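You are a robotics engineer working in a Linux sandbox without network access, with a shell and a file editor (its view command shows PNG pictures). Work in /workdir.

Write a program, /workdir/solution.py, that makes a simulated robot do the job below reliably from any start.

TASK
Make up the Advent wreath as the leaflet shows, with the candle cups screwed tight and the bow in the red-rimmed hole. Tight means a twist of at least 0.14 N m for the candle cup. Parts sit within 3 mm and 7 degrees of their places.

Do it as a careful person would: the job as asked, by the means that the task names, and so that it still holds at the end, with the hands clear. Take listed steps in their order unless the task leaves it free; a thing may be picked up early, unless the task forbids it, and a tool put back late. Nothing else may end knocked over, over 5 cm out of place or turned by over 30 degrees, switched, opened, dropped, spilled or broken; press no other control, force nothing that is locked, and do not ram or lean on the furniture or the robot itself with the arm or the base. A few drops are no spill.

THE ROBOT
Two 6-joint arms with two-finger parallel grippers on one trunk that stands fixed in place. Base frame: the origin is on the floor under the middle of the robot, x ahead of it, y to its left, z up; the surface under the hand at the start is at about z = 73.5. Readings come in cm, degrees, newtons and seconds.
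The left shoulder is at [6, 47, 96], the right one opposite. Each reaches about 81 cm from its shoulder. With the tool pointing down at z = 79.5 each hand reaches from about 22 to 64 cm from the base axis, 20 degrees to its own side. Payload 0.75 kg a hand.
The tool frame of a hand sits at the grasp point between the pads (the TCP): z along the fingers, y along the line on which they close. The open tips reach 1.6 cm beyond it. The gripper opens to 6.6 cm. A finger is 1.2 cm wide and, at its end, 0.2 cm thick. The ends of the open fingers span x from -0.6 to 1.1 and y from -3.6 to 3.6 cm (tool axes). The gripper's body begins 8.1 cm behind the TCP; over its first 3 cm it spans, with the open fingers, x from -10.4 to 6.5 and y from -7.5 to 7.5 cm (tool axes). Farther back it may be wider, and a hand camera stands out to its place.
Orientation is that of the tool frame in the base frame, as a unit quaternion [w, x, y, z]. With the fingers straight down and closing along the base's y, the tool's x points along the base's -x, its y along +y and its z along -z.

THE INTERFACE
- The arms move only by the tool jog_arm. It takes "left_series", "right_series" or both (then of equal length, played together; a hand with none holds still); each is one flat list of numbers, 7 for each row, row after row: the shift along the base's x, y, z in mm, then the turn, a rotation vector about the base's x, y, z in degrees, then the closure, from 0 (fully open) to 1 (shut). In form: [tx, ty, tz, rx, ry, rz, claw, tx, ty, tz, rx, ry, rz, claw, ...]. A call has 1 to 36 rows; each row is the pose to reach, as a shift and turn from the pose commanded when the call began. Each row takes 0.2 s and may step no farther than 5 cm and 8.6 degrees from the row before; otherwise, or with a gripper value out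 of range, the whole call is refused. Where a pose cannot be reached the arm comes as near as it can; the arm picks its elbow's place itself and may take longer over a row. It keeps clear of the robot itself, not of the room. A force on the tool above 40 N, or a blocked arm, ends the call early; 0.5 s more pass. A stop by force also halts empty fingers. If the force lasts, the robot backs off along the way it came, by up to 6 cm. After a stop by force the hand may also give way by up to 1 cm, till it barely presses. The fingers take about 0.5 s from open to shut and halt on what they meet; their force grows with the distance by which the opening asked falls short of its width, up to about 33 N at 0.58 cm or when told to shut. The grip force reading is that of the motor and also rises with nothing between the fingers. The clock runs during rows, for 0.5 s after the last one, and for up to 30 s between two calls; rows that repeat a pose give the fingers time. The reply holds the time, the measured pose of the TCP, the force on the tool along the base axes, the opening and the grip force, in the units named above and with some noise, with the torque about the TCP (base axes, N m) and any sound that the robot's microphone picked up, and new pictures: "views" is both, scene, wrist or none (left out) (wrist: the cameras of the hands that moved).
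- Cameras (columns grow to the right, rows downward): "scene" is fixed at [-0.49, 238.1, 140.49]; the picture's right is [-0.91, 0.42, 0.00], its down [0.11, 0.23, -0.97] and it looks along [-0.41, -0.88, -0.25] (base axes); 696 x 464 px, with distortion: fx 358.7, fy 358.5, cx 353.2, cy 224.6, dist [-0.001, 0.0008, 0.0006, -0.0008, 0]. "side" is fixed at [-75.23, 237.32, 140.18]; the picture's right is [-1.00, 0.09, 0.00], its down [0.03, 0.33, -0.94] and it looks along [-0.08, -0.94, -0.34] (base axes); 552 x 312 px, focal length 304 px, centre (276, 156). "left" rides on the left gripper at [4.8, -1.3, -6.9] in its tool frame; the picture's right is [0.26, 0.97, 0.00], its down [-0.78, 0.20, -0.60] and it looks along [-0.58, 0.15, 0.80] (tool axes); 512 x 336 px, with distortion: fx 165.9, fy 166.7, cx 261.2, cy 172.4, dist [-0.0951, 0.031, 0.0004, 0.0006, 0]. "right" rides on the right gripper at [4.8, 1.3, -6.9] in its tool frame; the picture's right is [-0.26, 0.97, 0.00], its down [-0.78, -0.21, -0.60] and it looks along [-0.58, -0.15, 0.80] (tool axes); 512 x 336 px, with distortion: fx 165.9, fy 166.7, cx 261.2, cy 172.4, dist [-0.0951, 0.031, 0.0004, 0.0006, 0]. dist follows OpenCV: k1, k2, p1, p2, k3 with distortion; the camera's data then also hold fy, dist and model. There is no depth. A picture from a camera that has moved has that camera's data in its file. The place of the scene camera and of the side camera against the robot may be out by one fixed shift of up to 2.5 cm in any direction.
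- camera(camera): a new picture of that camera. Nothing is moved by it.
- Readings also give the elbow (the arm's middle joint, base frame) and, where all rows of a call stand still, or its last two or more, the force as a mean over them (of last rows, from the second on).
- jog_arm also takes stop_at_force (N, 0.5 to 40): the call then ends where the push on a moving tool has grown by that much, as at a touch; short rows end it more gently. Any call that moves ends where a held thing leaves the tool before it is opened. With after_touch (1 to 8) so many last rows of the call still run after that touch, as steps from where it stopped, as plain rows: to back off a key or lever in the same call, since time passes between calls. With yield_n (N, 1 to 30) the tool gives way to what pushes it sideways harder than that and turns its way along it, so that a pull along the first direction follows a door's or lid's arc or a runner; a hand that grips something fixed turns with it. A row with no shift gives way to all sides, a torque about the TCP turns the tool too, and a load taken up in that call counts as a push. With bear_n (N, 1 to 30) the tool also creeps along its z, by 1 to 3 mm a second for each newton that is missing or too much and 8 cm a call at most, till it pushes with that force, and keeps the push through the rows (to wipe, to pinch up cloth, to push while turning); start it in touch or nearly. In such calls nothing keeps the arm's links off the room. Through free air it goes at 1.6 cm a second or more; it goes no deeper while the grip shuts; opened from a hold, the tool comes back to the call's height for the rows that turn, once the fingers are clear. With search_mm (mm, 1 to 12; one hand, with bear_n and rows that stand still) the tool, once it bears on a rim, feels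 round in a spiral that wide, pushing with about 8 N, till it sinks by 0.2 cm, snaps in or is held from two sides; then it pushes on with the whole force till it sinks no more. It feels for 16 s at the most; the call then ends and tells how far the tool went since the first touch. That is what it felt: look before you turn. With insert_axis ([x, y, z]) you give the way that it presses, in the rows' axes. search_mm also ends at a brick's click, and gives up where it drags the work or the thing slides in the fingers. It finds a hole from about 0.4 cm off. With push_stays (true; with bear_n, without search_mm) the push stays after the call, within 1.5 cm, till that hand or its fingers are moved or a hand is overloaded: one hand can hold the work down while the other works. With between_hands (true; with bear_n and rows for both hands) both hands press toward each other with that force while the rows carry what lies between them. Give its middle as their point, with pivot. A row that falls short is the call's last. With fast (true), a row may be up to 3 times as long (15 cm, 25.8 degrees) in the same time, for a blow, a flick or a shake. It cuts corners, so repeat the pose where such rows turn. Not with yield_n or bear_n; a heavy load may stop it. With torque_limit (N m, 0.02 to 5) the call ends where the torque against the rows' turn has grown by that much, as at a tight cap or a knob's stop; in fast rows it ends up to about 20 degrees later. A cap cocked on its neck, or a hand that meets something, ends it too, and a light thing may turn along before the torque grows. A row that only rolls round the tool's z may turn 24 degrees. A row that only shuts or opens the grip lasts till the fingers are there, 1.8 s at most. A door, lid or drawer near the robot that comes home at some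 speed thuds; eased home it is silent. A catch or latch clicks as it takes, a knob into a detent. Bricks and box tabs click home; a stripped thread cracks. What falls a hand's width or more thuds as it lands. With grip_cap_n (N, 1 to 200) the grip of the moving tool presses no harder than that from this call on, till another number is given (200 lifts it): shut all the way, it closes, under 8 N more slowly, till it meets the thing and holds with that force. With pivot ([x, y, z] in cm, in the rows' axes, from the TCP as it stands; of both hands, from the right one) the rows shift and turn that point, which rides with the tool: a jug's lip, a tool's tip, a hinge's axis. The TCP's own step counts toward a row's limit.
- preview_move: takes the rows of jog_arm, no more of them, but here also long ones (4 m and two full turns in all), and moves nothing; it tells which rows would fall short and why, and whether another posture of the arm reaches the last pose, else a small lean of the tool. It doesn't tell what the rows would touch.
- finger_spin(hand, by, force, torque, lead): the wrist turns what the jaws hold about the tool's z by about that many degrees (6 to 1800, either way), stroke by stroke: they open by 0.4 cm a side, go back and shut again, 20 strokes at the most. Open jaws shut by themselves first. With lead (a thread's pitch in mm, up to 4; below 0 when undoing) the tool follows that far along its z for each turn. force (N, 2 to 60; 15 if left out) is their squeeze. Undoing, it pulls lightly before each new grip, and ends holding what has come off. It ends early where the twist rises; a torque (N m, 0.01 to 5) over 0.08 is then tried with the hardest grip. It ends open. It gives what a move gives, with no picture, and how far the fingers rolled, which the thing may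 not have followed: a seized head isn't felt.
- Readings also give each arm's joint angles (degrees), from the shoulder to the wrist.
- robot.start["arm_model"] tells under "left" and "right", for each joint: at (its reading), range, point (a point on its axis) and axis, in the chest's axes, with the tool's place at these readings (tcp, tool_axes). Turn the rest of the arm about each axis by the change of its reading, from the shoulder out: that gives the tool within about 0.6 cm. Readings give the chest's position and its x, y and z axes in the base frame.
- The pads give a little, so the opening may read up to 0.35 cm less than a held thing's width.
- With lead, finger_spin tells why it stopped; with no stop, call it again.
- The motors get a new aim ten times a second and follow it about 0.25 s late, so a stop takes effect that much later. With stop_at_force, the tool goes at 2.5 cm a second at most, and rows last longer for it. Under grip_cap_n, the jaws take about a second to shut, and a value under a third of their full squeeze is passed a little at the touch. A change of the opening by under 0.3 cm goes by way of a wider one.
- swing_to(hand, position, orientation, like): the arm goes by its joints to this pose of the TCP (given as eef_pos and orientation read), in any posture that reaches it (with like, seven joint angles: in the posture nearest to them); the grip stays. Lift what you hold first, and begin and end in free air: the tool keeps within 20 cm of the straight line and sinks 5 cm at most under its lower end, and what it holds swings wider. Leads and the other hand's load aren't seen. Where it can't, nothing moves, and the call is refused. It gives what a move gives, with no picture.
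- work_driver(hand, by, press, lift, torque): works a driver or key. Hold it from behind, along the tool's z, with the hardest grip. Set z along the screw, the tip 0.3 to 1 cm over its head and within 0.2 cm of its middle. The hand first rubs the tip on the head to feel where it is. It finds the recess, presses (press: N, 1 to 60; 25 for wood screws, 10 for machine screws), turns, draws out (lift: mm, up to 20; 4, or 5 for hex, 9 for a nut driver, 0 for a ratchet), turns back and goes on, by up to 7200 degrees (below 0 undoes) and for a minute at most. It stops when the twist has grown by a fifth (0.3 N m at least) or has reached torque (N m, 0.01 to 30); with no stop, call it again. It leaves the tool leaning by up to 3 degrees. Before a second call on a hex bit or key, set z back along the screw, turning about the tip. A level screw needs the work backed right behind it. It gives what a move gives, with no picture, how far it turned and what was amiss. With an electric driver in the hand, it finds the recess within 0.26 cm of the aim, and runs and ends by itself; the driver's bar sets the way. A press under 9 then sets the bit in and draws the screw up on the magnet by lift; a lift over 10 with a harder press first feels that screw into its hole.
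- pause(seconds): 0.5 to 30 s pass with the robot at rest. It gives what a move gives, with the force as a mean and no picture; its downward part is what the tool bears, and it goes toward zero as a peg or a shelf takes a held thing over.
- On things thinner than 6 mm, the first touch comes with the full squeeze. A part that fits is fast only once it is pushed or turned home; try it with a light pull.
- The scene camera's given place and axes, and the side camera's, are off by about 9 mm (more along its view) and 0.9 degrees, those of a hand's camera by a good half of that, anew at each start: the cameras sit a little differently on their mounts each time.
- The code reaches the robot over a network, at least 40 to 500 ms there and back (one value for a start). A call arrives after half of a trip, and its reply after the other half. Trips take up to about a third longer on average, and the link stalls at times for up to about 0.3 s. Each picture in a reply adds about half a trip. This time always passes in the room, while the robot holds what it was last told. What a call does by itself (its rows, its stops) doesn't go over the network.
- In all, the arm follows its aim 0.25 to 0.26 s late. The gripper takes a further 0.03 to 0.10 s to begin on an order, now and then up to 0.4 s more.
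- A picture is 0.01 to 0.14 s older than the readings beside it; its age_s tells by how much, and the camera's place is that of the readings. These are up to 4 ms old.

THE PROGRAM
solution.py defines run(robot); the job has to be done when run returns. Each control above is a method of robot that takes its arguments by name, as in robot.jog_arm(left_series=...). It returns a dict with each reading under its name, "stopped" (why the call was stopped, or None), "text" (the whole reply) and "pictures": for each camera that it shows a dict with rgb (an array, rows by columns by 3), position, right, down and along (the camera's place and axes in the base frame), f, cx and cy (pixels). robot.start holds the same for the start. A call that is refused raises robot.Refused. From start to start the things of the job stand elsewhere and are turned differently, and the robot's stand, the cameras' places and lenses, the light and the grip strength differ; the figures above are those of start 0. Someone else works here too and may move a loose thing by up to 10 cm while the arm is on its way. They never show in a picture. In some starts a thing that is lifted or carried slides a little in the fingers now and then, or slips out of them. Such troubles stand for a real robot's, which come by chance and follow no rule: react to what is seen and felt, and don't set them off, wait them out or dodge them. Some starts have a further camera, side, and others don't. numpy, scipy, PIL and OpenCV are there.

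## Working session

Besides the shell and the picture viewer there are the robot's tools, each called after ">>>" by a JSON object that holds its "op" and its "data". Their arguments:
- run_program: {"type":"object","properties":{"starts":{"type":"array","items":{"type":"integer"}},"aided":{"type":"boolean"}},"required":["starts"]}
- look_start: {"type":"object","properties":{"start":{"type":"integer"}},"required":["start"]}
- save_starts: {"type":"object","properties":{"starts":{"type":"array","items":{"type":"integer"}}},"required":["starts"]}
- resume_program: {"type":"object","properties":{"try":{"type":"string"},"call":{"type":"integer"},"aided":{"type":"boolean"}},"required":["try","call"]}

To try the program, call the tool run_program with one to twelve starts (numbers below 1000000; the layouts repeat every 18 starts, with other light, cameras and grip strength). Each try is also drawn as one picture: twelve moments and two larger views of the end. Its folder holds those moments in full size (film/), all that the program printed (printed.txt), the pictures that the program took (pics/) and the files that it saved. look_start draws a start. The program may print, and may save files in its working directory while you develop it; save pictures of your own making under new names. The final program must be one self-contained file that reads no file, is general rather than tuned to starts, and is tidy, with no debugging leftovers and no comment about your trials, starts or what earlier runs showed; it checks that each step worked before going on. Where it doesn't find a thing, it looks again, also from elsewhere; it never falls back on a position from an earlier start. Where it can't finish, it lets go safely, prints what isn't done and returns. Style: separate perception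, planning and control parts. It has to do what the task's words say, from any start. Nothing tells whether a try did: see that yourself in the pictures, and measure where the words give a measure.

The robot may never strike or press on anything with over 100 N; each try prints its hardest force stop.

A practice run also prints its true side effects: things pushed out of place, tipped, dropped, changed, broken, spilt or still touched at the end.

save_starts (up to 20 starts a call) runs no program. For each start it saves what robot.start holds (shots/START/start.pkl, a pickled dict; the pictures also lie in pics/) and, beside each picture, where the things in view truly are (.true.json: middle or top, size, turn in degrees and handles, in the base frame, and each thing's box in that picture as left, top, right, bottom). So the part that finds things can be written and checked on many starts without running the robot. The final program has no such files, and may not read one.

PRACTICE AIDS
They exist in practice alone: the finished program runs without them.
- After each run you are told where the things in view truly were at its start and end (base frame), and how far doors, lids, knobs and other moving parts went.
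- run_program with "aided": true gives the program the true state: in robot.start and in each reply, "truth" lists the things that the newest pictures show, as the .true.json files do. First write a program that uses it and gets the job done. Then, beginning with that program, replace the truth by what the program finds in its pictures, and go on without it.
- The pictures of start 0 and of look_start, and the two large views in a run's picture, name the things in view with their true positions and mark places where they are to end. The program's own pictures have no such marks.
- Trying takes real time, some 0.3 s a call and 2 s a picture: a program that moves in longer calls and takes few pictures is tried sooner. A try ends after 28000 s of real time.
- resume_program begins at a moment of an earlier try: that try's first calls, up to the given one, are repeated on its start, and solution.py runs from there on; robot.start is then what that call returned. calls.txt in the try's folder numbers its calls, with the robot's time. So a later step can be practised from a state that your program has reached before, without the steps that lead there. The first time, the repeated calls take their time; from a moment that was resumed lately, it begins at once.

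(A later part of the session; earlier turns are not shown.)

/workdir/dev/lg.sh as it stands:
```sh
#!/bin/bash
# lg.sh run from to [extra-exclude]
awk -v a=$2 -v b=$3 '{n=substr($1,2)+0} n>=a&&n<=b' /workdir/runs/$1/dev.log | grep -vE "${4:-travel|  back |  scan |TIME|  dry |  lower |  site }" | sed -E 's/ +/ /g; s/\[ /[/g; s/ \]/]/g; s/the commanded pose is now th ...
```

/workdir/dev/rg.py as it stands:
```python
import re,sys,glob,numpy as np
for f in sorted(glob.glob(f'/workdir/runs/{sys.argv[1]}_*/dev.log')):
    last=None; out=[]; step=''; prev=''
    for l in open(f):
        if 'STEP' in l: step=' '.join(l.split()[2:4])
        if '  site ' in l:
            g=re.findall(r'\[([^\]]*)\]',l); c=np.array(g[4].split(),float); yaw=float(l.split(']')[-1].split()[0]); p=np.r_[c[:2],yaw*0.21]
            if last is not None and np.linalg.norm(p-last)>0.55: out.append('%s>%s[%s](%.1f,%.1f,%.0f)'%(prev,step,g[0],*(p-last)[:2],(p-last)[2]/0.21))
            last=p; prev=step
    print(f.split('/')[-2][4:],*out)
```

```bash
cd /workdir; cat dev/cs.py; cd dev; python3 cs.py 026_start35 247 257; python3 cs.py 026_start45 81 92; cd ..; grep -h -A5 " felt " runs/026_*/dev.log | grep -E "felt|back" | sed -E 's/ +/ /g; s/the (left|right) tool went since the first touch//; s/the commanded pose.*//' | awk '/felt/{printf "\n%s",substr($0,1,110); n=0} /back/{if(n++<1) printf "   >> %s",$0}' | cut -c1-200
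```

```text
from calls import stream
import sys,numpy as np
np.set_printoptions(precision=2,suppress=True,linewidth=200)
def show(run,a,b):
    for n,name,kw,r in stream(f'/workdir/runs/{run}/calls.pkl'):
        if a<=n<=b:
            for s in ('left','right'):
                if s+'_series' in kw:
                    R=np.reshape(kw[s+'_series'],(-1,7))
                    print(n,s[0],len(R),'last',R[-1].round(1).tolist(),{k:v for k,v in kw.items() if 'series' not in k},'| t %.1f'%r['time'],r[s+'_eef_pos'],'gap',r[s+'_finger_gap'],r[s+'_grasp_force'],'F',r[s+'_wrist_force'],'T',r[s+'_wrist_torque'],(r['stopped'] or '')[:60])
if __name__=='__main__': show(sys.argv[1],int(sys.argv[2]),int(sys.argv[3]))
247 l 12 last [4.2, 2.1, -6.4, 0.0, -0.0, 0.0, 1.0] {} | t 760.4 [32.15, -8.71, 81.69] gap 2.57 26.8 F [0.7, -3.5, 7.7] T [0.19, 0.11, -0.08] 
248 l 13 last [-4.4, -2.5, 1.0, -0.0, 0.0, -0.0, 1.0] {} | t 763.7 [31.69, -8.78, 81.34] gap 2.57 26.9 F [0.7, -1.8, 2.8] T [0.08, 0.03, -0.04] 
249 l 2 last [0.0, 0.0, 0.0, 0.0, 0.0, 0.0, 1.0] {'bear_n': 4, 'search_mm': 4, 'insert_axis': [0, 0, -1]} | t 781.2 [31.59, -8.54, 81.16] gap 2.55 27.4 F [-1.9, -5.4, 5.8] T [-0.18, -0.19, 0.07] 
250 r 1 last [-5.4, -37.4, 21.3, -0.0, 0.0, -0.6, 0.9] {} | t 782.2 [28.87, -17.85, 82.62] gap 0.73 0.0 F [2.0, 3.4, -5.6] T [-0.2, -0.08, -0.01] 
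251 r 17 last [-0.0, -183.7, 201.1, -63.9, -3.0, 14.0, 0.9] {} | t 786.3 [28.75, -36.27, 102.72] gap 0.73 0.0 F [0.8, 0.7, -4.2] T [0.09, -0.11, 0.08] 
252 l 1 last [0.0, 0.0, 0.0, 0.0, 0.0, 0.0, 0.3] {} | t 787.6 [31.73, -7.65, 80.0] gap 4.82 0.9 F [-1.3, -6.2, 2.7] T [-0.06, 0.12, 0.02] 
253 l 15 last [0.7, -7.7, 17.3, -2.9, 2.1, 51.2, 0.3] {} | t 791.3 [31.67, -8.27, 80.23] gap 4.81 1.7 F [3.5, -19.3, -2.8] T [0.04, -0.01, 0.11] 
254 l 7 last [-3.5, -2.5, 1.6, 0.4, -0.8, 0.1, 0.3] {} | t 793.4 [31.81, -8.22, 80.3] gap 4.81 1.3 F [2.8, -11.9, -4.5] T [-0.14, 0.02, 0.09] 
255 l 6 last [-3.3, -2.8, 3.5, 0.3, -0.5, -0.4, 0.3] {} | t 795.4 [31.88, -8.23, 80.41] gap 4.78 0.7 F [5.1, -18.9, -4.2] T [0.05, -0.02, 0.07] 
256 l 7 last [-3.1, -4.5, 5.1, -0.6, -0.3, -0.3, 0.3] {} | t 797.5 [31.75, -8.4, 80.82] gap 4.74 0.1 F [6.3, -18.0, -4.5] T [0.03, 0.07, 0.15] 
257 l 7 last [-12.3, 0.1, 47.1, -0.3, -0.0, -0.3, 0.3] {} | t 799.6 [30.96, -8.1, 85.14] gap 4.74 0.0 F [1.4, -3.3, -3.7] T [-0.08, -0.08, 0.03] 
81 r 12 last [5.3, 1.2, -6.1, -0.0, -0.0, -0.1, 1.0] {} | t 273.1 [50.21, -8.1, 81.22] gap 2.61 23.7 F [5.3, 6.1, 10.1] T [-0.13, 0.35, 0.08] 
82 r 12 last [-4.8, -1.3, 0.9, 0.0, 0.0, 0.1, 1.0] {} | t 276.3 [49.67, -8.26, 80.74] gap 2.61 23.9 F [-0.8, -0.5, 5.7] T [-0.05, 0.17, 0.08] 
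83 r 2 last [0.0, 0.0, 0.0, 0.0, 0.0, 0.0, 1.0] {'bear_n': 4, 'search_mm': 4, 'insert_axis': [0, 0, -1]} | t 293.5 [49.27, -8.54, 80.48] gap 2.57 23.8 F [-3.5, -10.0, 6.8] T [0.19, -0.02, 0.09] 
84 l 2 last [-72.4, -3.3, 52.4, -1.6, -0.0, -0.1, 0.9] {} | t 294.8 [36.2, -6.2, 87.19] gap 0.6 0.1 F [2.7, -13.3, -4.2] T [0.04, 0.08, -0.09] 
85 l 36 last [-81.3, 430.4, 132.7, 50.9, 46.5, -84.0, 0.9] {} | t 302.7 [28.47, 36.74, 102.71] gap 0.6 0.0 F [5.7, -3.6, 2.3] T [0.0, -0.1, -0.15] 
86 r 1 last [0.0, 0.0, 0.0, 0.0, 0.0, 0.0, 0.3] {} | t 303.9 [48.53, -7.93, 79.95] gap 4.82 1.3 F [-3.9, -5.7, 3.0] T [0.03, -0.11, 0.04] 
87 r 19 last [4.6, -6.7, -5.1, -7.5, 1.8, 90.8, 0.3] {} | t 308.5 [48.36, -8.3, 79.28] gap 4.78 0.1 F [0.0, -0.4, 2.7] T [-0.03, 0.07, 0.09] 
88 r 7 last [4.3, -4.3, 1.9, 0.4, 0.9, -0.2, 0.3] {} | t 310.7 [48.5, -8.22, 79.32] gap 4.78 0.0 F [1.6, 0.8, 2.1] T [-0.05, 0.11, 0.12] 
89 r 6 last [5.2, -2.7, 5.5, 0.4, 0.1, -0.5, 0.3] {} | t 312.7 [49.22, -8.79, 79.72] gap 4.78 0.0 F [2.8, 1.9, 2.3] T [-0.05, 0.07, 0.1] 
90 r 7 last [-0.5, 4.3, 4.1, 0.4, -0.2, 0.3, 0.3] {} | t 314.9 [49.42, -8.51, 80.2] gap 4.78 0.0 F [3.0, 1.3, 2.1] T [-0.05, 0.05, 0.1] 
91 r 1 last [0.0, 0.0, 0.0, 0.0, 0.0, 0.0, 1.0] {'grip_cap_n': 40} | t 316.5 [49.34, -8.44, 80.15] gap 3.63 24.2 F [-5.7, -5.0, 2.3] T [0.04, -0.02, -0.01] 
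92 r 3 last [0.0, 0.0, 0.0, 0.0, 0.0, 0.0, 0.3] {} | t 318.1 [49.33, -8.44, 80.12] gap 4.85 0.1 F [-4.2, -3.7, 1.5] T [0.03, -0.09, 0.05] 

[88] felt [-2.66 -0.32 -5.85] : [-0.24, -0.27, -0.07]    >> [92] back True [ 0.08 -1.22 -0.89] [11.1 8.8 -4. ] 
[187] felt [-1.79 -0.57 -5.73] : [-0.2, 0.19, -0.08]    >> [191] back True [-1.13 -0.31 -0.98] [ 11. -11.8 -3.3] 
[274] felt [-1.54 0.16 -3.29] : [-0.15, 0.34, -0.5] / stopped in row 2 (left hand): it sank and bears again, o   >> [277] back True [0.2 0. 0.49] [ 6.2 -19.9 -3.7] 
[356] felt [ 0.39 0.19 -5.12] : [-0.02, 0.01, -0.07]    >> [360] back True [-1.07 0.32 -0.81] [-5.8 7.6 2. ] 
[89] felt [ 0.24 3.38 -0.79] : [-0.12, -0.04, -0.02] / head pan, tilt: [-7.6, 48.4] 
[97] felt [-4.77 -0.29 -5.73] : [-0.31, -0.32, -0.09] / head pan, tilt: [-7.6, 48.4]    >> [102] back True [-0.22 -0.94 -1.15] [10.2 5.9 -3.5] 
[191] felt [ 0.51 2.39 -7. ] : [-0.08, 0.16, -0.22] / head pan, tilt: [-7.6, 48.4]    >> [195] back True [-0.42 0.37 -0.8 ] [-8.6 6.3 0.4] 
[310] felt [ 0.44 0.06 -5.4 ] : [0.05, -0.05, -0.08] / head pan, tilt: [-7.6, 48.4]    >> [314] back True [ 0.52 0.39 -0.61] [ 7.6 -17.9 -3.9] 
[399] felt [-0.43 0.42 -4.53] : [-0.04, 0.02, -0.45] / head pan, tilt: [-7.6, 48.4] / stopped in row 2 (left h   >> [403] back True [-0.08 -0.03 -0.26] [-4. 5.7 2. ] 
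[83] felt [-0.67 -0.1 -4.78] : [-0.09, -0.1, -0.06] / head pan, tilt: [-5.0, 46.7]    >> [87] back True [-0.35 -0.51 -0.39] [13.1 9.6 -2.9] 
[164] felt [ 3.13 4.26 -5.96] : [-0.27, 0.46, -0.28] / head pan, tilt: [-5.0, 46.7]    >> [168] back True [ 0.83 0.61 -0.26] [-9.5 8.1 3.4] 
[263] felt [-0.74 -0.19 -4.17] : [-0.11, 0.12, -0.15] / head pan, tilt: [-5.0, 46.7] / stopped in row 2 (left    >> [266] back True [-0.38 -0.24 0.45] [ 6.4 -19.8 -3.2] 
[356] felt [-0.54 0.91 -4.56] : [-0.02, 0.07, -0.19] / head pan, tilt: [-5.0, 46.7]    >> [359] back True [ 0.09 -0.39 -0.36] [-1.7 0.8 2.7] 
[84] felt [ 0.24 -0.18 -5.61] : [0.12, -0.08, -0.56] / stopped in row 2 (right hand): it sank and bears again,   >> [88] back True [-0.07 -0.04 -0.27] [ 2. -0.1 2.6] 
[174] felt [ 0.09 -0.46 -5.58] : [0.04, 0.07, -0.44] / stopped in row 2 (left hand): it sank and bears again,    >> [179] back True [0.3 0.07 0.09] [ 11.6 -11.5 -2.9] 
[261] felt [ 0.01 0.02 -4.88] : [0.0, -0.03, -0.04]    >> [265] back True [0.18 0.1 0.03] [ 6.9 -18.4 -2.9] 
[346] felt [-0.08 0.48 -4.22] : [-0.2, 0.2, -0.52] / stopped in row 2 (left hand): it sank and bears again, or   >> [349] back True [-0.17 -0.07 0.29] [ 0.4 -1. 3.7] 
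[102] felt [-2.6 -2.09 -5.42] right hand out of reach, approached as far as the arm can: row 2 (row 2: the arm   >> [106] back True [-0.51 -0.75 -1.16] [1.6 1.5 2.6] 
[216] felt [-2.05 -0.47 -5.53] : [-0.26, -0.27, -0.08]    >> [220] back True [-0.17 -0.73 -1.09] [ 8.7 5.6 -3.1] 
[334] felt [ 0.89 -0.53 -5.46] : [-0.02, -0.09, -0.03]    >> [337] back True [-0.44 -0.83 -0.65] [2. 1.3 3.3] 
[465] felt [-0.16 0.13 -5.13] : [-0.04, 0.12, -0.07]    >> [469] back True [-0.52 0.63 -1.05] [ 5.8 -13.7 -3.9] 
[80] felt [ 0.96 -2.93 -7.17] : [-0.27, -0.16, -0.23]    >> [85] back True [-0.28 0.01 0.02] [-3.3 -4. 2.3] 
[166] felt [-0.7 -0.28 -6.05] : [-0.18, 0.16, -0.03]    >> [171] back True [-0.77 0.44 -1.27] [ 9.3 -9.4 -4. ] 
[249] felt [-0.53 -0.25 -4.35] : [-0.1, 0.21, -0.04]    >> [253] back True [ 0.19 0.61 -0.9 ] [ 3.5 -19.3 -2.8] 
[349] felt [ 0.28 -0.73 -5.51] : [0.0, 0.04, -0.14]    >> [352] back True [-2.97 -0.48 -0.47] [-1. -3.3 4.3] 
[90] felt [-0.66 -1.09 -4.71] : [-0.07, -0.26, -0.5] / stopped in row 2 (right hand): it sank and bears again,   >> [94] back True [-0.08 0.24 0.46] [1.7 2. 3.4] 
[173] felt [-2.25 -0.73 -4.89] : [-0.18, 0.22, -0.08]    >> [177] back True [-1. 0.09 -1.34] [ 11.8 -16.4 -3.3] 
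[306] felt [ 0.43 -1.09 -6.47] : [0.0, -0.1, -0.16]    >> [309] back True [-0.05 -1.05 -0.56] [1.3 2.3 2.4] 
[388] felt [-0.46 0.59 -4.72] : [-0.2, -0.03, -0.51] / stopped in row 2 (left hand): it sank and bears again,    >> [392] back True [-0.48 -0.06 0.26] [-5.1 7.5 2.4] 
[84] felt [-0.04 0.46 -5.72] : [-0.05, -0.03, -0.11]    >> [88] back True [ 0.02 -0.64 -0.15] [ 0.6 -0.2 2.3] 
[197] felt [-2.32 0.03 -5.92] : [-0.28, 0.28, 0.0]    >> [202] back True [-0.83 -0.15 -0.11] [ 10.5 -11.3 -2.7] 
[290] felt [-0.26 -0.19 -5.18] : [-0.03, 0.08, -0.01]    >> [294] back True [ 1.4 0.81 -0.65] [ 7.4 -20.6 -3.4] 
[394] felt [-0.26 -0.54 -5.86] : [-0.17, 0.05, -0.47] / stopped in row 2 (left hand): it sank and bears again,   >> [398] back True [-0.14 0.02 0.31] [-6.9 8.7 1.7] 
[84] felt [ 0.16 -0.32 -5.05] : [-0.03, 0.01, -0.42] / stopped in row 2 (right hand): it sank and bears again,   >> [88] back True [0.02 0.27 0.15] [14.8 10.7 -4. ] 
[171] felt [ 0.8 3.49 -7.31] : [-0.2, 0.16, -0.25]    >> [176] back True [-0.07 0.57 -0.73] [-8.6 6.4 1.2] 
[282] felt [-1.7 -0.43 -4.69] : [-0.05, 0.11, -0.05]    >> [286] back True [ 0.94 0.51 -0.82] [ 3.9 -18.9 -2.9] 
[379] felt [ 0.13 0.14 -3.93] : [-0.02, 0.04, -0.07]    >> [383] back True [-0.61 -0.01 -0.04] [-6.3 6.4 1.8] 
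[85] felt [ 0.27 0.2 -6.81] : [0.01, 0.0, -0.28] / stopped in row 2 (right hand): it sank and bears again, or    >> [89] back True [-0.03 0.18 -0.03] [15.5 11.6 -3.2] 
[177] felt [-0.17 -0.11 -4.78] : [-0.09, 0.11, -0.06]    >> [181] back True [ 0.78 1.08 -0.65] [ 13.4 -15.6 -3.6] 
[262] felt [ 0.65 0.23 -5.26] : [0.04, -0.01, -0.51] / stopped in row 2 (left hand): it sank and bears again,    >> [266] back True [ 0.17 -0. 0.7 ] [ 6.9 -20.8 -2.5] 
[430] felt [ 1.25 -0.31 -6.06] : [0.07, -0.04, -0.23]    >> [434] back True [ 0.94 0.36 -0.78] [ 1.3 -2.8 1.8] 
[83] felt [ 2.19 -3.8 -6.34] : [-0.4, -0.32, -0.29]    >> [87] back True [-1.03 0.1 -1.05] [ 0. -0.4 2.7] 
[199] felt [-1.98 -0.69 -3.72] : [-0.53, 0.17, -0.49] / stopped in row 2 (left hand): it sank and bears again,   >> [203] back True [0.2 0.2 0.64] [ 11.5 -12.3 -3. ] 
[290] felt [-1.57 -0.04 -4.34] : [-0.3, 0.14, -0.57] / stopped in row 2 (left hand): it sank and bears again,    >> [294] back True [0.04 0.03 0.56] [ 4.8 -18. -4.1] 
[379] felt [-0.7 0.73 -5.17] : [-0.03, 0.02, -0.19]    >> [382] back True [-0.34 0.14 0.06] [ 0.6 -0.6 3.2] 
[89] felt [-1. 0.05 -4.8 ] : [-0.12, -0.13, -0.09]    >> [93] back True [-0.03 -0.9 -0.87] [16.3 10.1 -4.1] 
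[221] felt [-0.58 -0.17 -5.48] : [-0.13, 0.13, -0.07]    >> [226] back True [-0.8 -0.02 -0.89] [ 11. -12.8 -3.6] 
[578] felt [ 1.7 -0.3 -6.1] : [0.11, -0.19, -0.28] / stopped in row 2 (left hand): it sank and bears again, or   >> [582] back True [-0.08 0.03 -0.72] [ 9.4 -20. -4.5] 
[756] felt [ 0.3 0.33 -6.49] : [-0.04, 0.01, -0.28]    >> [759] back True [-0.37 -0.03 0.08] [ 1.3 -2. 3.7] 
```

```bash
cd /workdir; python3 - <<'E'
import glob,re,numpy as np
np.set_printoptions(precision=1,suppress=True,linewidth=200)
for d in sorted(glob.glob('runs/026_*/dev.log')):
    L=open(d).read().split('\n'); s=''
    for i,l in enumerate(L):
        if ' touched ' in l:
            v=lambda l:np.array(re.findall(r'\[([^\]]*)\]',l)[1].split(),float)
            t=v(l); a=v(L[i+1]); f=[x for x in L[i+2:i+5] if 'felt' in x][0]; 
            first=[x for x in L[i:i+400] if ' crept ' in x or 'TROUBLE' in x][0]
            s+=' | top %.1f land %s %.1f felt %.1f%s'%(t[2],a[:2],a[2]-t[2],v(f)[2]-t[2],'S' if 'stopped' in f else '')
    print(d[9:16],s)
E
python3 dev/rg.py 026 | cut -c1-250
```

```text
start29  | top -0.5 land [ 0.  -0.1] -2.9 felt -5.4 | top -0.2 land [ 0.1 -0.3] -3.6 felt -5.5 | top 1.8 land [ 1.8 -0.3] -0.2 felt -5.0S | top 0.5 land [ 0.4 -0.1] -2.3 felt -5.7
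start31  | top -0.2 land [0.9 3. ] -0.3 felt -0.6 | top -0.2 land [-1.  -0.2] -2.5 felt -5.5 | top 0.1 land [-0.2  0.5] -3.6 felt -7.1 | top 0.3 land [-0.2 -0. ] -4.6 felt -5.7 | top 0.6 land [0.7 0.6] -0.7 felt -5.1S
start32  | top 0.7 land [0.1 0.2] -4.0 felt -5.4 | top 1.7 land [-0.4 -0.1] -4.9 felt -7.7 | top 0.7 land [0.3 0.3] -3.4 felt -4.9S | top 2.0 land [-0.1 -0.1] -4.5 felt -6.5
start33  | top -0.3 land [-1.1 -0.9] 0.1 felt -5.3S | top -0.4 land [ 0.7 -1. ] -0.5 felt -5.2S | top 0.2 land [-0.5  0.1] -2.6 felt -5.1 | top 1.0 land [ 1.6 -0.8] 0.1 felt -5.2S
start34  | top 0.9 land [ 0.  -0.3] -4.0 felt -6.3 | top -0.2 land [0.2 0.2] -0.3 felt -5.3 | top -0.5 land [ 0.5 -0.4] -3.2 felt -5.0 | top 0.7 land [0.5 0. ] -4.1 felt -5.8
start35  | top 0.2 land [-0.3  0.2] -2.7 felt -7.4 | top -0.7 land [ 0.2 -0.7] -1.7 felt -5.3 | top 0.9 land [ 0.4 -0.1] -3.5 felt -5.3 | top 0.4 land [-0.4 -0.4] -2.8 felt -6.0
start36  | top 0.1 land [-0.2  1.1] 0.2 felt -4.8S | top 0.6 land [ 0.7 -0.5] -0.9 felt -5.4 | top -0.4 land [ 0.  -0.7] -3.6 felt -6.1 | top 0.5 land [1.4 0.3] -0.0 felt -5.2S
start38  | top -0.1 land [0.4 0.7] -1.5 felt -5.6 | top -1.4 land [1.1 0.9] -0.6 felt -4.5 | top 0.5 land [-0.1  0. ] -3.8 felt -5.7 | top -0.9 land [0.9 0.9] -0.0 felt -4.9S
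start39  | top -0.1 land [ 0.6 -0.5] -0.6 felt -5.0S | top -0.1 land [-0.1  1.1] -4.7 felt -7.2 | top 0.7 land [-0.3 -0.2] -3.6 felt -5.4 | top 1.2 land [-0.1  0.3] -4.5 felt -5.2
start43  | top 0.9 land [0.4 0.4] -3.2 felt -7.7S | top 0.4 land [0.2 0. ] -4.5 felt -5.2 | top 0.5 land [0.2 0.3] -0.6 felt -5.8S | top -0.1 land [0.1 0. ] -2.9 felt -6.0
start45  | top 1.4 land [0.2 0.2] -4.8 felt -7.7 | top 1.3 land [2.2 2. ] -0.2 felt -5.0S | top 1.5 land [0.6 1.9] -0.0 felt -5.8S | top 1.7 land [-0.9  0.5] -4.9 felt -6.8
start46  | top 0.8 land [0.6 0.8] -0.7 felt -5.6 | top -0.3 land [ 0.1 -0.3] -3.6 felt -5.2 | top 1.7 land [-0.1  0. ] -4.8 felt -7.8S | top 1.0 land [0.  0.3] -4.2 felt -7.5
start29
start31 8 cup>5 cup[179](-0.2,-0.4,-2)
start32
start33 5 cup>12 cup[252](-0.4,0.1,2)
start34 7 gold>6 gold[809](-0.4,0.4,0) 6 gold>6 gold[822](-0.1,0.4,-2) 6 gold>10 red[847](0.4,-0.3,2)
start35
start36 8 cup>5 cup[168](-0.4,-0.2,-2) 11 cone>4 cone[616](-0.7,-0.0,-1)
start38 5 cup>12 cup[285](-0.2,-0.0,3)
start39
start43 12 cup>1 cup[421](-0.5,0.8,-4)
start45 8 cup>5 cup[195](-0.2,-0.5,-2) 5 purple>12 pink[838](0.5,-0.4,1)
start46 5 cup>12 cup[572](1.8,1.5,2) 12 cup>1 cup[749](-0.5,0.6,-2)
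```

```bash
cd /workdir/dev; python3 cs.py 026_start31 229 237 | cut -c1-200;  python3 cs.py 026_start36 180 182| cut -c1-200; python3 cs.py 026_start39 289 291| cut -c1-200; python3 cs.py 026_start38 268 271| cut -c1-200; python3 cs.py 026_start38 296 299| cut -c1-200; cd ..;  X="travel|TIME|lower|scan|rival|dry|site|recheck"; W=170 bash dev/lg.sh 026_start38 255 275 "$X"; W=170 bash dev/lg.sh 026_start46 346 366 "$X|turned"; cd dev;  python3 cs.py 026_start46 356 360| cut -c1-200
```

```text
229 l 23 last [-2.6, 5.6, -15.9, -0.9, 10.4, 121.7, 0.3] {} | t 695.0 [49.08, 7.74, 81.23] gap 4.84 0.1 F [0.9, -1.1, 3.4] T [0.1, 0.02, 0.08] 
230 l 1 last [0.0, 0.0, 0.0, 0.0, 0.0, 0.0, 1.0] {'grip_cap_n': 40} | t 696.1 [49.12, 7.8, 81.2] gap 2.52 26.6 F [-7.2, 5.2, 3.2] T [0.02, -0.2, 0.06] 
231 l 3 last [-0.1, -3.7, 3.7, -0.1, -1.2, -12.4, 1.0] {'torque_limit': 0.3} | t 697.4 [49.12, 7.79, 81.2] gap 2.52 25.6 F [-11.3, 9.7, 0.4] T [-0.18, -0.11, 0.13] 
232 l 28 last [2.2, -1.8, 11.2, 1.4, -9.5, -109.0, 1.0] {'torque_limit': 0.12} | t 703.8 [49.14, 7.69, 81.18] gap 2.52 26.5 F [5.2, -4.6, -2.4] T [0.08, -0.07, 0.13] 
233 l 1 last [0.0, 0.0, 0.0, 0.0, 0.0, 0.0, 0.3] {} | t 705.0 [49.15, 7.66, 81.1] gap 4.81 0.0 F [13.4, -11.5, -1.4] T [0.09, 0.06, 0.02] 
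234 l 23 last [-2.0, 6.2, -15.9, -0.9, 10.4, 121.7, 0.3] {} | t 710.3 [49.14, 7.9, 80.96] gap 4.81 0.1 F [2.4, -1.6, 3.2] T [0.03, 0.11, 0.1] 
235 l 1 last [0.0, 0.0, 0.0, 0.0, 0.0, 0.0, 1.0] {'grip_cap_n': 40} | t 712.2 [49.04, 8.22, 80.32] gap 3.62 25.9 F [-3.7, 2.9, 0.6] T [-0.05, -0.16, -0.02] 
236 l 3 last [0.0, 0.0, 0.0, 0.0, 0.0, 0.0, 0.3] {} | t 713.5 [48.93, 8.21, 80.33] gap 4.83 0.0 F [-4.3, 3.4, -0.6] T [0.01, -0.11, 0.07] 
237 l 7 last [1.6, -0.3, 60.9, -0.9, -1.0, -0.4, 0.3] {} | t 715.6 [48.93, 8.27, 84.99] gap 4.83 0.1 F [5.5, -4.1, -3.9] T [-0.06, -0.04, -0.09] 
180 l 7 last [2.1, -1.8, 5.5, -0.3, -0.5, 0.0, 0.3] {} | t 555.1 [49.02, 2.59, 80.86] gap 4.83 0.1 F [12.4, -18.4, -3.3] T [0.09, -0.02, 0.12] 
181 l 1 last [0.0, 0.0, 0.0, 0.0, 0.0, 0.0, 1.0] {'grip_cap_n': 40} | t 556.6 [48.98, 2.57, 80.87] gap 3.63 30.6 F [13.0, -17.4, 0.0] T [-0.03, 0.14, 0.11] 
182 l 3 last [0.0, 0.0, 0.0, 0.0, 0.0, 0.0, 0.3] {} | t 558.1 [49.03, 2.66, 80.83] gap 4.83 0.0 F [12.0, -16.9, -3.4] T [-0.05, 0.06, 0.05] 
289 l 7 last [-1.5, -2.4, 5.6, -0.7, -0.2, -0.1, 0.3] {} | t 943.7 [31.28, -9.28, 80.87] gap 4.84 0.1 F [5.6, -17.3, -3.9] T [0.11, -0.02, 0.11] 
290 l 1 last [0.0, 0.0, 0.0, 0.0, 0.0, 0.0, 1.0] {'grip_cap_n': 40} | t 945.5 [31.26, -9.32, 80.9] gap 3.62 33.2 F [5.2, -17.4, -0.6] T [0.13, -0.02, 0.07] 
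291 l 3 last [0.0, 0.0, 0.0, 0.0, 0.0, 0.0, 0.3] {} | t 947.3 [31.3, -9.26, 80.94] gap 4.81 0.1 F [3.1, -8.8, -4.3] T [-0.11, 0.04, 0.05] 
268 l 5 last [-2.7, 8.6, -28.9, 0.6, 0.3, 0.8, 0.4] {} | t 799.8 [28.51, 38.29, 78.76] gap 3.66 0.0 F [0.3, -2.0, 3.7] T [0.01, 0.11, -0.02] 
269 l 3 last [0.5, 2.7, -17.8, 0.2, -0.1, 0.1, 0.4] {} | t 801.0 [28.66, 38.46, 77.09] gap 3.67 0.2 F [1.8, -1.5, 3.9] T [0.03, 0.05, -0.05] 
270 l 4 last [0.0, 0.0, 0.0, 0.0, 0.0, 0.0, 1.0] {'grip_cap_n': 40} | t 802.5 [28.63, 38.55, 77.04] gap 3.26 32.9 F [2.4, -1.6, 4.2] T [-0.03, -0.1, 0.06] 
271 l 3 last [0.0, 0.0, 0.0, 0.0, 0.0, 0.0, 0.3] {} | t 803.7 [28.53, 38.58, 77.01] gap 4.45 0.0 F [1.0, -0.4, 2.3] T [-0.01, -0.01, 0.01] 
296 l 6 last [-7.7, -5.6, 3.1, -0.4, -0.2, -0.7, 0.3] {} | t 881.9 [32.17, -8.07, 80.85] gap 4.83 0.1 F [1.0, -5.2, -3.3] T [-0.11, 0.06, 0.09] 
297 l 7 last [-1.4, -2.8, 0.9, -0.3, -0.1, -0.2, 0.3] {} | t 883.8 [32.11, -8.43, 80.87] gap 4.83 0.1 F [6.5, -19.6, -3.4] T [0.08, -0.03, 0.11] 
298 l 1 last [0.0, 0.0, 0.0, 0.0, 0.0, 0.0, 1.0] {'grip_cap_n': 40} | t 885.3 [32.18, -8.33, 80.89] gap 3.63 32.5 F [0.2, -3.0, 0.1] T [-0.1, -0.08, -0.04] 
299 l 3 last [0.0, 0.0, 0.0, 0.0, 0.0, 0.0, 0.3] {} | t 886.7 [32.35, -8.35, 80.94] gap 4.82 0.1 F [6.7, -16.7, -2.7] T [0.08, 0.07, -0.01] 
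[256] turned 3 1107 True twist 0.37 excess 0.29 [0.12 0.06 -0.06] [0.08 0.04 -0.05] 2.53 [49.01 8.71 79.61] 
[257] turned 3 1110 True twist 0.51 excess 0.43 [0.08 0.04 -0.05] [0.08 0.04 -0.04] 2.54 [49.01 8.71 79.61] 
[257] crept 0.29 28 0.08 
[261] confirm [-0.05 -0.06 0.1] 0.94 ([49.3, 8.8, 79.1], 25.0, 0) None #18
[261] STEP 12 cup 
[265] inspect cup [28.8 39.01 76.12] [-0.22 -0.03 -0.07] 0 0.65 #19
[265] move left 2.30 0.15 [0.04 0. 0.76] [-0.31 0. -0.95] None 
[267] pregrasp [0.18 -0.06 -0.09] 0.69 #20
[269] at [0.05 -0.1 0.11] [1.8 -1.5 3.9] 
[270] gap 3.26 32.90 
[270] TROUBLE the fingers missed the cup 
[272] STEP 12 cup 
[274] inspect cup [28.86 39.1 76.17] [0.05 0.09 0.06] 0 0.81 #21
[274] move left 2.30 0.15 [0.04 0. 0.76] [-0.31 0. -0.95] None 
[347] inspect cup [49.92 9.34 79.83] [-0.53 0.45 0.01] 0 0.98 #14
[347] move left 0.30 0.15 [0.12 0. 0.75] [0. 0. -1.] None 
[348] pregrasp [0.05 0.03 0.01] 0.84 #15
[350] at [-0.03 -0.15 0.] [0.1 -1.5 2.9] 
[351] gap 2.57 21.20 
[351] span (np.int64(-95), np.float64(27.0)) lean 0.41 [-0.04 -0.16 -0.04] [40.68 58.28 43.63 -0.32 78.35 115.76] 
[353] back True [-0.03 0.08 -0.37] [1.3 -2.2 1.7] 
[354] back True [-0.21 0.22 -0.54] [-11.2 10.3 0.7] 
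[355] back True [0.14 -0.08 0.22] [2. -2.9 2.8] 
[356] back True [0.04 0.05 -0.04] [-1.2 2.2 3.3] 
[361] back True [-1.19 -1.88 0.43] [-0.8 -5.9 6.1] 
[362] back True [0.88 1.4 -0.46] [-8.8 7.8 1.9] 
[363] back True [-0.01 -0.18 0.12] [-1.7 1.3 2.] 
[364] back True [0.23 0.21 0.1] [1.2 -1.4 2.4] 
[365] TROUBLE the fingers missed the cup 
356 l 7 last [-2.2, -0.9, -1.5, 0.2, 0.2, -0.2, 0.3] {} | t 989.4 [49.27, 8.84, 80.56] gap 4.8 0.1 F [-1.2, 2.2, 3.3] T [0.06, 0.05, 0.12] 
357 l 1 last [0.0, 0.0, 0.0, 0.0, 0.0, 0.0, 1.0] {'grip_cap_n': 40} | t 991.1 [49.2, 8.8, 80.52] gap 2.6 20.4 F [-9.7, 9.1, 2.5] T [-0.18, -0.12, 0.14] 
358 l 3 last [3.9, -2.3, 16.6, -0.9, -1.4, -12.1, 1.0] {'torque_limit': 0.3} | t 992.9 [49.19, 8.8, 80.54] gap 2.57 20.3 F [-6.0, 5.4, -6.9] T [-0.18, -0.14, 0.09] 
359 l 28 last [-0.4, -2.1, -3.3, 3.4, -1.6, -109.8, 1.0] {'torque_limit': 0.12} | t 1003.9 [49.0, 8.38, 80.68] gap 1.06 20.6 F [0.8, -1.7, 0.4] T [-0.1, -0.11, 0.08] 
360 l 1 last [0.0, 0.0, 0.0, 0.0, 0.0, 0.0, 0.3] {} | t 1005.1 [49.07, 8.33, 80.69] gap 4.77 0.0 F [-4.4, 3.0, -1.7] T [-0.1, -0.01, 0.05] 
```

```bash
cd /workdir; X="TIME|lower|scan|rival|dry|site|recheck|turned|back"; for a in "29 618 634" "29 806 818" "32 882 894" "34 936 950" "36 452 474" "38 462 485"; do set -- $a; echo "== $1"; W=190 bash dev/lg.sh 026_start$1 $2 $3 "$X" ; done; grep -h confirm runs/026_*/dev.log | awk '{print}' | sed -E 's/ +/ /g; s/\[ /[/g' | awk '{q=$6; if ($6+0<0.55) print}' | cut -c1-120 | head -40
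```

```text
== 29
[619] confirm [-0.11 -0.02 -0.16] 0.83 ([52.4, -2.6, 78.1], 165.0, 0) None #70
[619] STEP 6 gold 
[620] travel left 1 [27. -21. 118. 0. 83. 27.] [-0.1 0. -0.2 -0.5 0. 0.3] 
[621] travel right 1 [7. 19. 117. -22. 76. 87.] [-0.2 0.4 -0.3 0. -0. 0.2] 
[622] travel right 1 [-25. 14. 120. 17. 58. -108.] [-0.3 -0. -0.2 0.3 0.3 -0.4] 
[622] inspect gold [30.13 -52.33 75.01] [0.05 0.05 0.01] 71 0.92 #71
[622] move right 5.80 0.15 [0.15 0. 0.9] [-0.62 0. -0.79] None 
[623] travel right 1 [21. 8. 154. -73. 36. -56.] [-0.2 -0.4 0.1 0.2 -0.6 -0.5] 
[623] pregrasp [-0.02 0. -0.] 0.84 #72
[624] !! right hand out of reach, approached as far as the arm can: row 1 (row 1: the arm would meet the robot's body; short by 0.3 cm and 0.0 degrees) 
[625] !! right hand out of reach, approached as far as the arm can: row 5 (row 5: the arm would meet the robot's body; short by 0.6 cm and 0.0 degrees) 
[625] at [-0.34 1.89 4.22] [0.7 1.7 3.7] 
[626] gap 0.00 17.90 
[626] TROUBLE the fingers missed the gold 
[628] STEP 6 gold 
[629] travel right 1 [-13. 29. 101. -1. 73. -56.] [-0.1 -0.3 0.3 -0. -0.1 -0.7] 
[630] travel right 1 [38. 27. 128. -49. 65. -19.] [0.1 -0. -0.3 0.4 0.1 -0.5] 
[630] inspect gold [30.1 -52.3 75.02] [-0.03 0.03 0.] 70 0.86 #73
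[630] move right 6.30 0.15 [0.15 0. 0.9] [1. 0. -0.] [40.62 0.28 76.03] 
[632] travel right 2 [-21. 16. 128. 10. 55. 18.] [-0.2 -0. -0.2 -0. 0.2 -0.4] 
[632] pregrasp [0.11 -0.02 -0.] 0.83 #74
[634] at [-0.08 0.1 -0.08] [0.1 0. 2.3] 
== 29
[806] in [0.39 -0.35 -21.17] [-1.1 4. 4.9] 
[807] in [1.02 -0.1 -21.2] [-1. 4.2 6.3] 
[811] confirm [0.02 0.03 0.2] 0.90 ([32.1, -8.4, 85.1], -15.0, 0) None #107
[811] STEP 1 purple 
[813] travel right 2 [27. -21. 118. 0. 83. 27.] [-0.1 0.1 0. 0.3 0.2 -0.3] 
[813] TROUBLE no way to move the left arm 
[814] STEP 1 purple 
[815] travel left 1 [50. 34. 80. -40. 66. 40.] [-0.4 -0.1 -0.1 0.4 -0.2 -0.1] 
[817] travel left 2 [-2. 57. 63. 58. 96. 39.] [-0.1 -0.5 0.6 -0.6 -0.2 -0.1] 
[817] inspect purple [53.37 20.73 81.15] [0.03 0.05 -0.02] 0 0.91 #108
[817] move left 0.70 0.15 [-0.56 0. -0.71] [-0.71 0. -0.71] None 
[818] travel left 1 [12. 47. 70. 48. 73. -112.] [0.4 -0.1 -0.1 -0.8 -0.3 0.6] 
[818] pregrasp [0.07 -0.02 0.02] 0.86 #109
== 32
[882] in [1.5 -0.94 -19.7] [-2.1 4.2 6.] 
[883] in [2.98 -0.79 -19.88] [0.2 1.1 8.7] 
[887] confirm [0.06 0.05 0.16] 0.85 ([32.0, -7.9, 85.1], -11.0, 0) None #120
[887] STEP 1 purple 
[889] travel right 2 [27. -21. 118. 0. 83. 27.] [-0.2 -0.1 -0.1 0.4 0.4 -0.3] 
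[889] TROUBLE no way to move the left arm 
[890] STEP 1 purple 
[892] travel left 2 [1. 50. 61. 56. 92. -49.] [-0.1 0. -0.2 -0.5 0.3 0.1] 
[894] travel left 2 [52. 36. 76. -38. 72. 19.] [0. -0.1 0. -0.1 0. -0.1] 
[894] inspect purple [53.62 21.16 81.46] [-0.15 -0.2 0.11] 0 0.94 #121
[894] move left 0.70 0.15 [-0.56 0. -0.71] [-0.71 0. -0.71] None 
== 34
[936] travel right 1 [48. 55. 48. -42. 105. 122.] [-0. 0.5 -0.7 0. 0.4 -0.3] 
[938] held foot [0.02 -0.11 -0.] tilt 3.60 q 0.80 offset [-0.07 -0.05 0.13] #125
[940] landed [1.24 0.31 -2.55] [2.4 2.7 3.3] 
[941] swayed [2.45 -0.18 -8.9] [4.6 5.3 0.3] 
[942] !! right hand out of reach, approached as far as the arm can: row 16 (row 16: the arm would meet the other arm; short by 0.1 cm and 4.0 degrees) 
[942] swayed [2.91 0.52 -12.33] [-5.7 -6.7 3.1] 
[943] !! right hand out of reach, approached as far as the arm can: row 8 (row 8: the arm would meet the other arm; short by 0.3 cm and 1.0 degrees) 
[943] in [2.95 0.55 -12.68] [-5.4 -6.2 3.] 
[944] !! right hand out of reach, approached as far as the arm can: row 10 (row 10: the arm would meet the other arm; short by 0.3 cm and 1.0 degrees) 
[944] in [2.91 0.35 -12.95] [-3.7 -5. 2.5] 
[945] !! right hand out of reach, approached as far as the arm can: row 10 (row 10: the arm would meet the other arm; short by 0.3 cm and 1.0 degrees) 
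[945] in [2.86 0.42 -13.11] [-3.8 -4.5 2.9] 
[949] confirm [-0.07 -0.12 0.07] 0.88 ([48.7, -19.3, 85.1], -32.0, 0) None #126
[949] STEP 5 purple 
== 36
[454] crept 0.29 27 0.03 
[458] confirm [-0.02 0.04 -0.85] 0.09 ([32.1, 3.6, 79.1], 80.0, 0) ([40.6, -4.9, 76.3], -90.0, 0) #29
[459] travel left 1 [60. 29. 81. -22. 66. 152.] [0.2 -0.1 -0.1 -0.1 0.1 0.5] 
[460] travel left 1 [36. 32. 72. 11. 70. 102.] [-0.4 -0.3 0.4 0.1 -0.1 0.1] 
[461] travel left 1 [38. 8. 116. 22. 43. 129.] [0.1 0.1 -0.2 -0.2 0.1 0.2] 
[462] travel left 1 [60. 9. 107. 10. 64. 103.] [0. 0.2 0. 0. -0. -0.3] 
[463] travel left 1 [27. -21. 118. 0. 83. 27.] [-0.2 0.6 -1. 0.1 0.7 -0.] 
[464] travel right 1 [50. 41. 51. -9. 102. -81.] [0. -0. -0.4 0.1 0.3 -0.2] 
[465] travel right 1 [70. 39. 78. -41. 92. -83.] [0.1 -0.3 0.3 0.3 -0.1 -0.2] 
[466] travel right 1 [36. 17. 97. -21. 48. -120.] [-0.3 -0.1 -0.1 0.2 0.2 -0.1] 
[467] travel right 1 [36. 7. 110. 23. 53. -46.] [0.1 0.2 -0.2 -0.4 0.2 0.] 
[468] travel right 1 [62. 20. 86. 8. 70. 16.] [0.2 0.1 0.2 0.1 -0.4 -0.1] 
[468] wreath [40.8 -4.87 77.48] 0.10 #30
[468] STEP 1 cup 
[469] travel right 1 [27. -21. 118. 0. 83. 27.] [0.1 0.1 -0. -0.1 0. -0.] 
[470] travel left 1 [67. 28. 91. -18. 49. 24.] [0.2 -0.2 0.5 0.5 -0.1 0.1] 
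[472] travel left 2 [36. 46. 71. 40. 76. -4.] [0.1 0.1 0.1 -0.1 -0.3 0.2] 
[472] inspect cup [32.23 3.63 79.89] [-0.07 0.03 0.05] 0 0.92 #31
[472] move left 0.00 0.15 [0.12 0. 0.75] [0. 0. -1.] None 
[474] travel left 2 [59. 37. 75. 0. 68. 59.] [0.2 -0.2 -0.4 -0. 0.1 -0.3] 
[474] pregrasp [-0.01 -0.05 -0.01] 0.88 #32
== 38
[462] travel left 1 [27. -21. 118. 0. 83. 27.] [-0.4 0.3 0.1 0.1 -0.1 -0.7] 
[463] travel right 1 [58. 34. 72. -21. 86. -85.] [0. -0.6 0.9 0.4 -0.3 -0.] 
[464] travel right 1 [50. 19. 99. -1. 55. -29.] [-0.1 0.3 -0.3 0.1 0.2 -0.1] 
[465] travel right 1 [32. 41. 61. 17. 85. -70.] [-0.5 -0.2 0.5 -0.1 -0.3 -0.1] 
[466] travel right 1 [13. 29. 96. 33. 80. -5.] [0. -0.1 -0. 0.1 -0.3 -0.3] 
[467] travel right 1 [39. 29. 92. 20. 38. 102.] [0.5 -0. 0.2 0.1 0.3 -0.2] 
[467] wreath [40.62 -0.14 77.29] 0.99 #33
[467] STEP 1 cup 
[468] travel right 1 [27. -21. 118. 0. 83. 27.] [-0.3 0.3 -0.3 0.1 0.3 -0.1] 
[469] travel left 1 [44. 22. 101. 16. 47. -10.] [0.2 0.1 0. 0.1 -0.2 0.1] 
[470] travel left 1 [68. 49. 55. -19. 96. 32.] [0.2 -0.4 0.5 0.1 -0.3 -0.1] 
[470] inspect cup [31.94 8.32 79.67] [-0.05 0.12 0.03] 0 1.02 #34
[470] move left 0.00 0.15 [0.12 0. 0.75] [0. 0. -1.] None 
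[471] travel left 1 [56. 30. 88. 0. 62. 56.] [-0.4 0. -0. 0.1 0.2 -0.3] 
[471] pregrasp [0.05 -0.03 0.01] 0.88 #35
[473] at [0. -0.02 0.06] [1.3 -0.2 2.6] 
[474] gap 2.55 33.20 
[474] span (np.int64(-65), np.float64(57.0)) lean 0.24 [0.01 -0.01 0.03] [56.02 34.71 89.44 0.05 56.09 56.22] 
[481] crept 0.23 1 0.06 
[495] confirm [-0.09 0.09 -0.09] 0.49 ([36.1, -11.1, 78.4], 86.0, 0) ([40.7, 0.0, 76.3], -90.0, 0) #42
[550] confirm [0.07 -0.01 -0.16] 0.53 ([45.3, 11.1, 78.4], -10.0, 0) ([40.7, 0.0, 76.3], -91.0, 0) #57
[811] confirm [0.02 0.03 0.2 ] 0.90 ([32.1, -8.4, 85.1], -15.0, 0) None #107
[542] confirm [0.02 -0.05 -0.05] 0.51 ([44.4, -11.3, 78.4], 99.0, 0) None #47
[769] confirm [0.04 0.01 -0.1 ] 0.95 ([40.9, 12.0, 78.1], 31.0, 0) None #97
[799] confirm [0.04 -0.04 0.1 ] 0.91 ([48.6, -8.8, 85.1], -29.0, 0) None #102
[504] confirm [0.07 -0.05 -0. ] 0.65 ([45.0, -10.6, 78.4], -91.0, 0) None #46
[595] confirm [0.03 0.11 0.06] 0.51 ([45.1, 11.7, 78.4], 32.0, 0) None #62
[640] confirm [-0.05 0.15 -0.1 ] 0.57 ([36.1, 11.7, 78.4], 134.0, 0) None #70
[639] confirm [0.28 -0.26 -0.12] 0.50 ([44.6, -21.8, 78.4], -68.0, 0) None #63
[766] confirm [0.01 0.44 0.13] 0.54 ([36.3, 0.8, 78.4], -125.0, 0) None #86
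[519] confirm [-0.03 0.05 -0.11] 0.49 ([35.7, -10.5, 78.4], 54.0, 0) None #56
[564] confirm [-0.12 0.03 -0.02] 0.50 ([45.6, 11.4, 78.4], 175.0, 0) None #64
[834] confirm [0.18 0.2 0.1 ] 0.93 ([49.5, 8.6, 85.1], 60.0, 0) None #115
[458] confirm [-0.02 0.04 -0.85] 0.09 ([32.1, 3.6, 79.1], 80.0, 0) ([40.6, -4.9, 76.3], -90.0, 0) #29
[599] confirm [-0.04 -0.08 0.02] 0.49 ([36.1, -15.9, 78.4], 86.0, 0) ([40.6, -4.8, 76.3], -90.0, 0) #56
[680] confirm [0.12 0.12 -0.11] 0.53 ([36.2, 6.3, 78.4], -101.0, 0) None #71
[261] confirm [-0.05 -0.06 0.1 ] 0.94 ([49.3, 8.8, 79.1], 25.0, 0) None #18
[457] confirm [0.03 0.05 -0.28] 0.19 ([32.3, 8.4, 79.1], -15.0, 0) None #32
[521] confirm [-0.16 -0.04 -0. ] 0.76 ([28.9, -0.1, 77.8], 44.0, 0) None #43
[595] confirm [0.03 -0.02 -0.13] 0.51 ([36.7, -11.1, 78.4], -120.0, 0) None #58
[694] confirm [-0.13 -0.11 -0.06] 0.51 ([45.2, 11.3, 78.4], -46.0, 0) None #81
[245] confirm [0.06 -0.17 0.5 ] 0.89 ([49.6, 8.3, 79.1], 20.0, 0) None #14
[444] confirm [0.09 0.07 0.34] 0.33 ([32.6, 8.6, 79.1], -76.0, 0) ([40.9, 0.0, 76.3], -91.0, 0) #29
[530] confirm [-0. 0.02 -0.09] 0.46 ([36.2, -11.0, 78.4], -30.0, 0) ([41.0, 0.0, 76.3], -91.0, 0) #52
[997] confirm [0.05 -0.08 0.2 ] 0.83 ([32.4, -8.3, 85.1], -1.0, 0) None #155
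[568] confirm [-0.05 0.01 -0.03] 0.49 ([44.2, -10.6, 78.4], 105.0, 0) ([40.4, 0.8, 76.3], -94.0, 0) #43
[592] confirm [0.06 -0.17 0.11] 0.53 ([35.2, -9.9, 78.4], 101.0, 0) ([40.4, 0.8, 76.3], -94.0, 0) #48
[637] confirm [0.29 0.11 -0.19] 0.47 ([45.7, 11.6, 78.4], -58.0, 0) None #56
[272] confirm [-0.1 0.06 0.2 ] 0.91 ([49.4, 8.1, 79.1], -117.0, 0) None #19
[519] confirm [0.32 -0.1 -0.16] 0.38 ([44.6, -11.3, 78.4], -111.0, 0) None #47
[568] confirm [0.07 0.11 0.21] 0.51 ([35.7, -11.0, 78.4], 32.0, 0) None #55
[623] confirm [0.11 -0.09 0.05] 0.52 ([45.3, 10.9, 78.4], 77.0, 0) None #65
[652] confirm [-0.05 0.32 0.27] 0.54 ([36.3, 11.2, 78.4], -102.0, 0) None #70
[851] confirm [0.02 -0.17 0.1 ] 0.91 ([31.7, -8.2, 85.1], -15.0, 0) None #113
[871] confirm [0.1 -0.07 0.06] 0.52 ([46.5, -9.2, 78.4], -171.0, 0) None #48
[915] confirm [-0.12 -0.05 -0.06] 0.47 ([37.4, -9.1, 78.4], 141.0, 0) None #59
[958] confirm [-0.04 0.01 -0.05] 0.54 ([46.8, 13.0, 78.4], -142.0, 0) None #67
[1128] confirm [0.14 0.03 -0.1 ] 0.70 ([53.9, 4.3, 78.1], 68.0, 0) None #105
```

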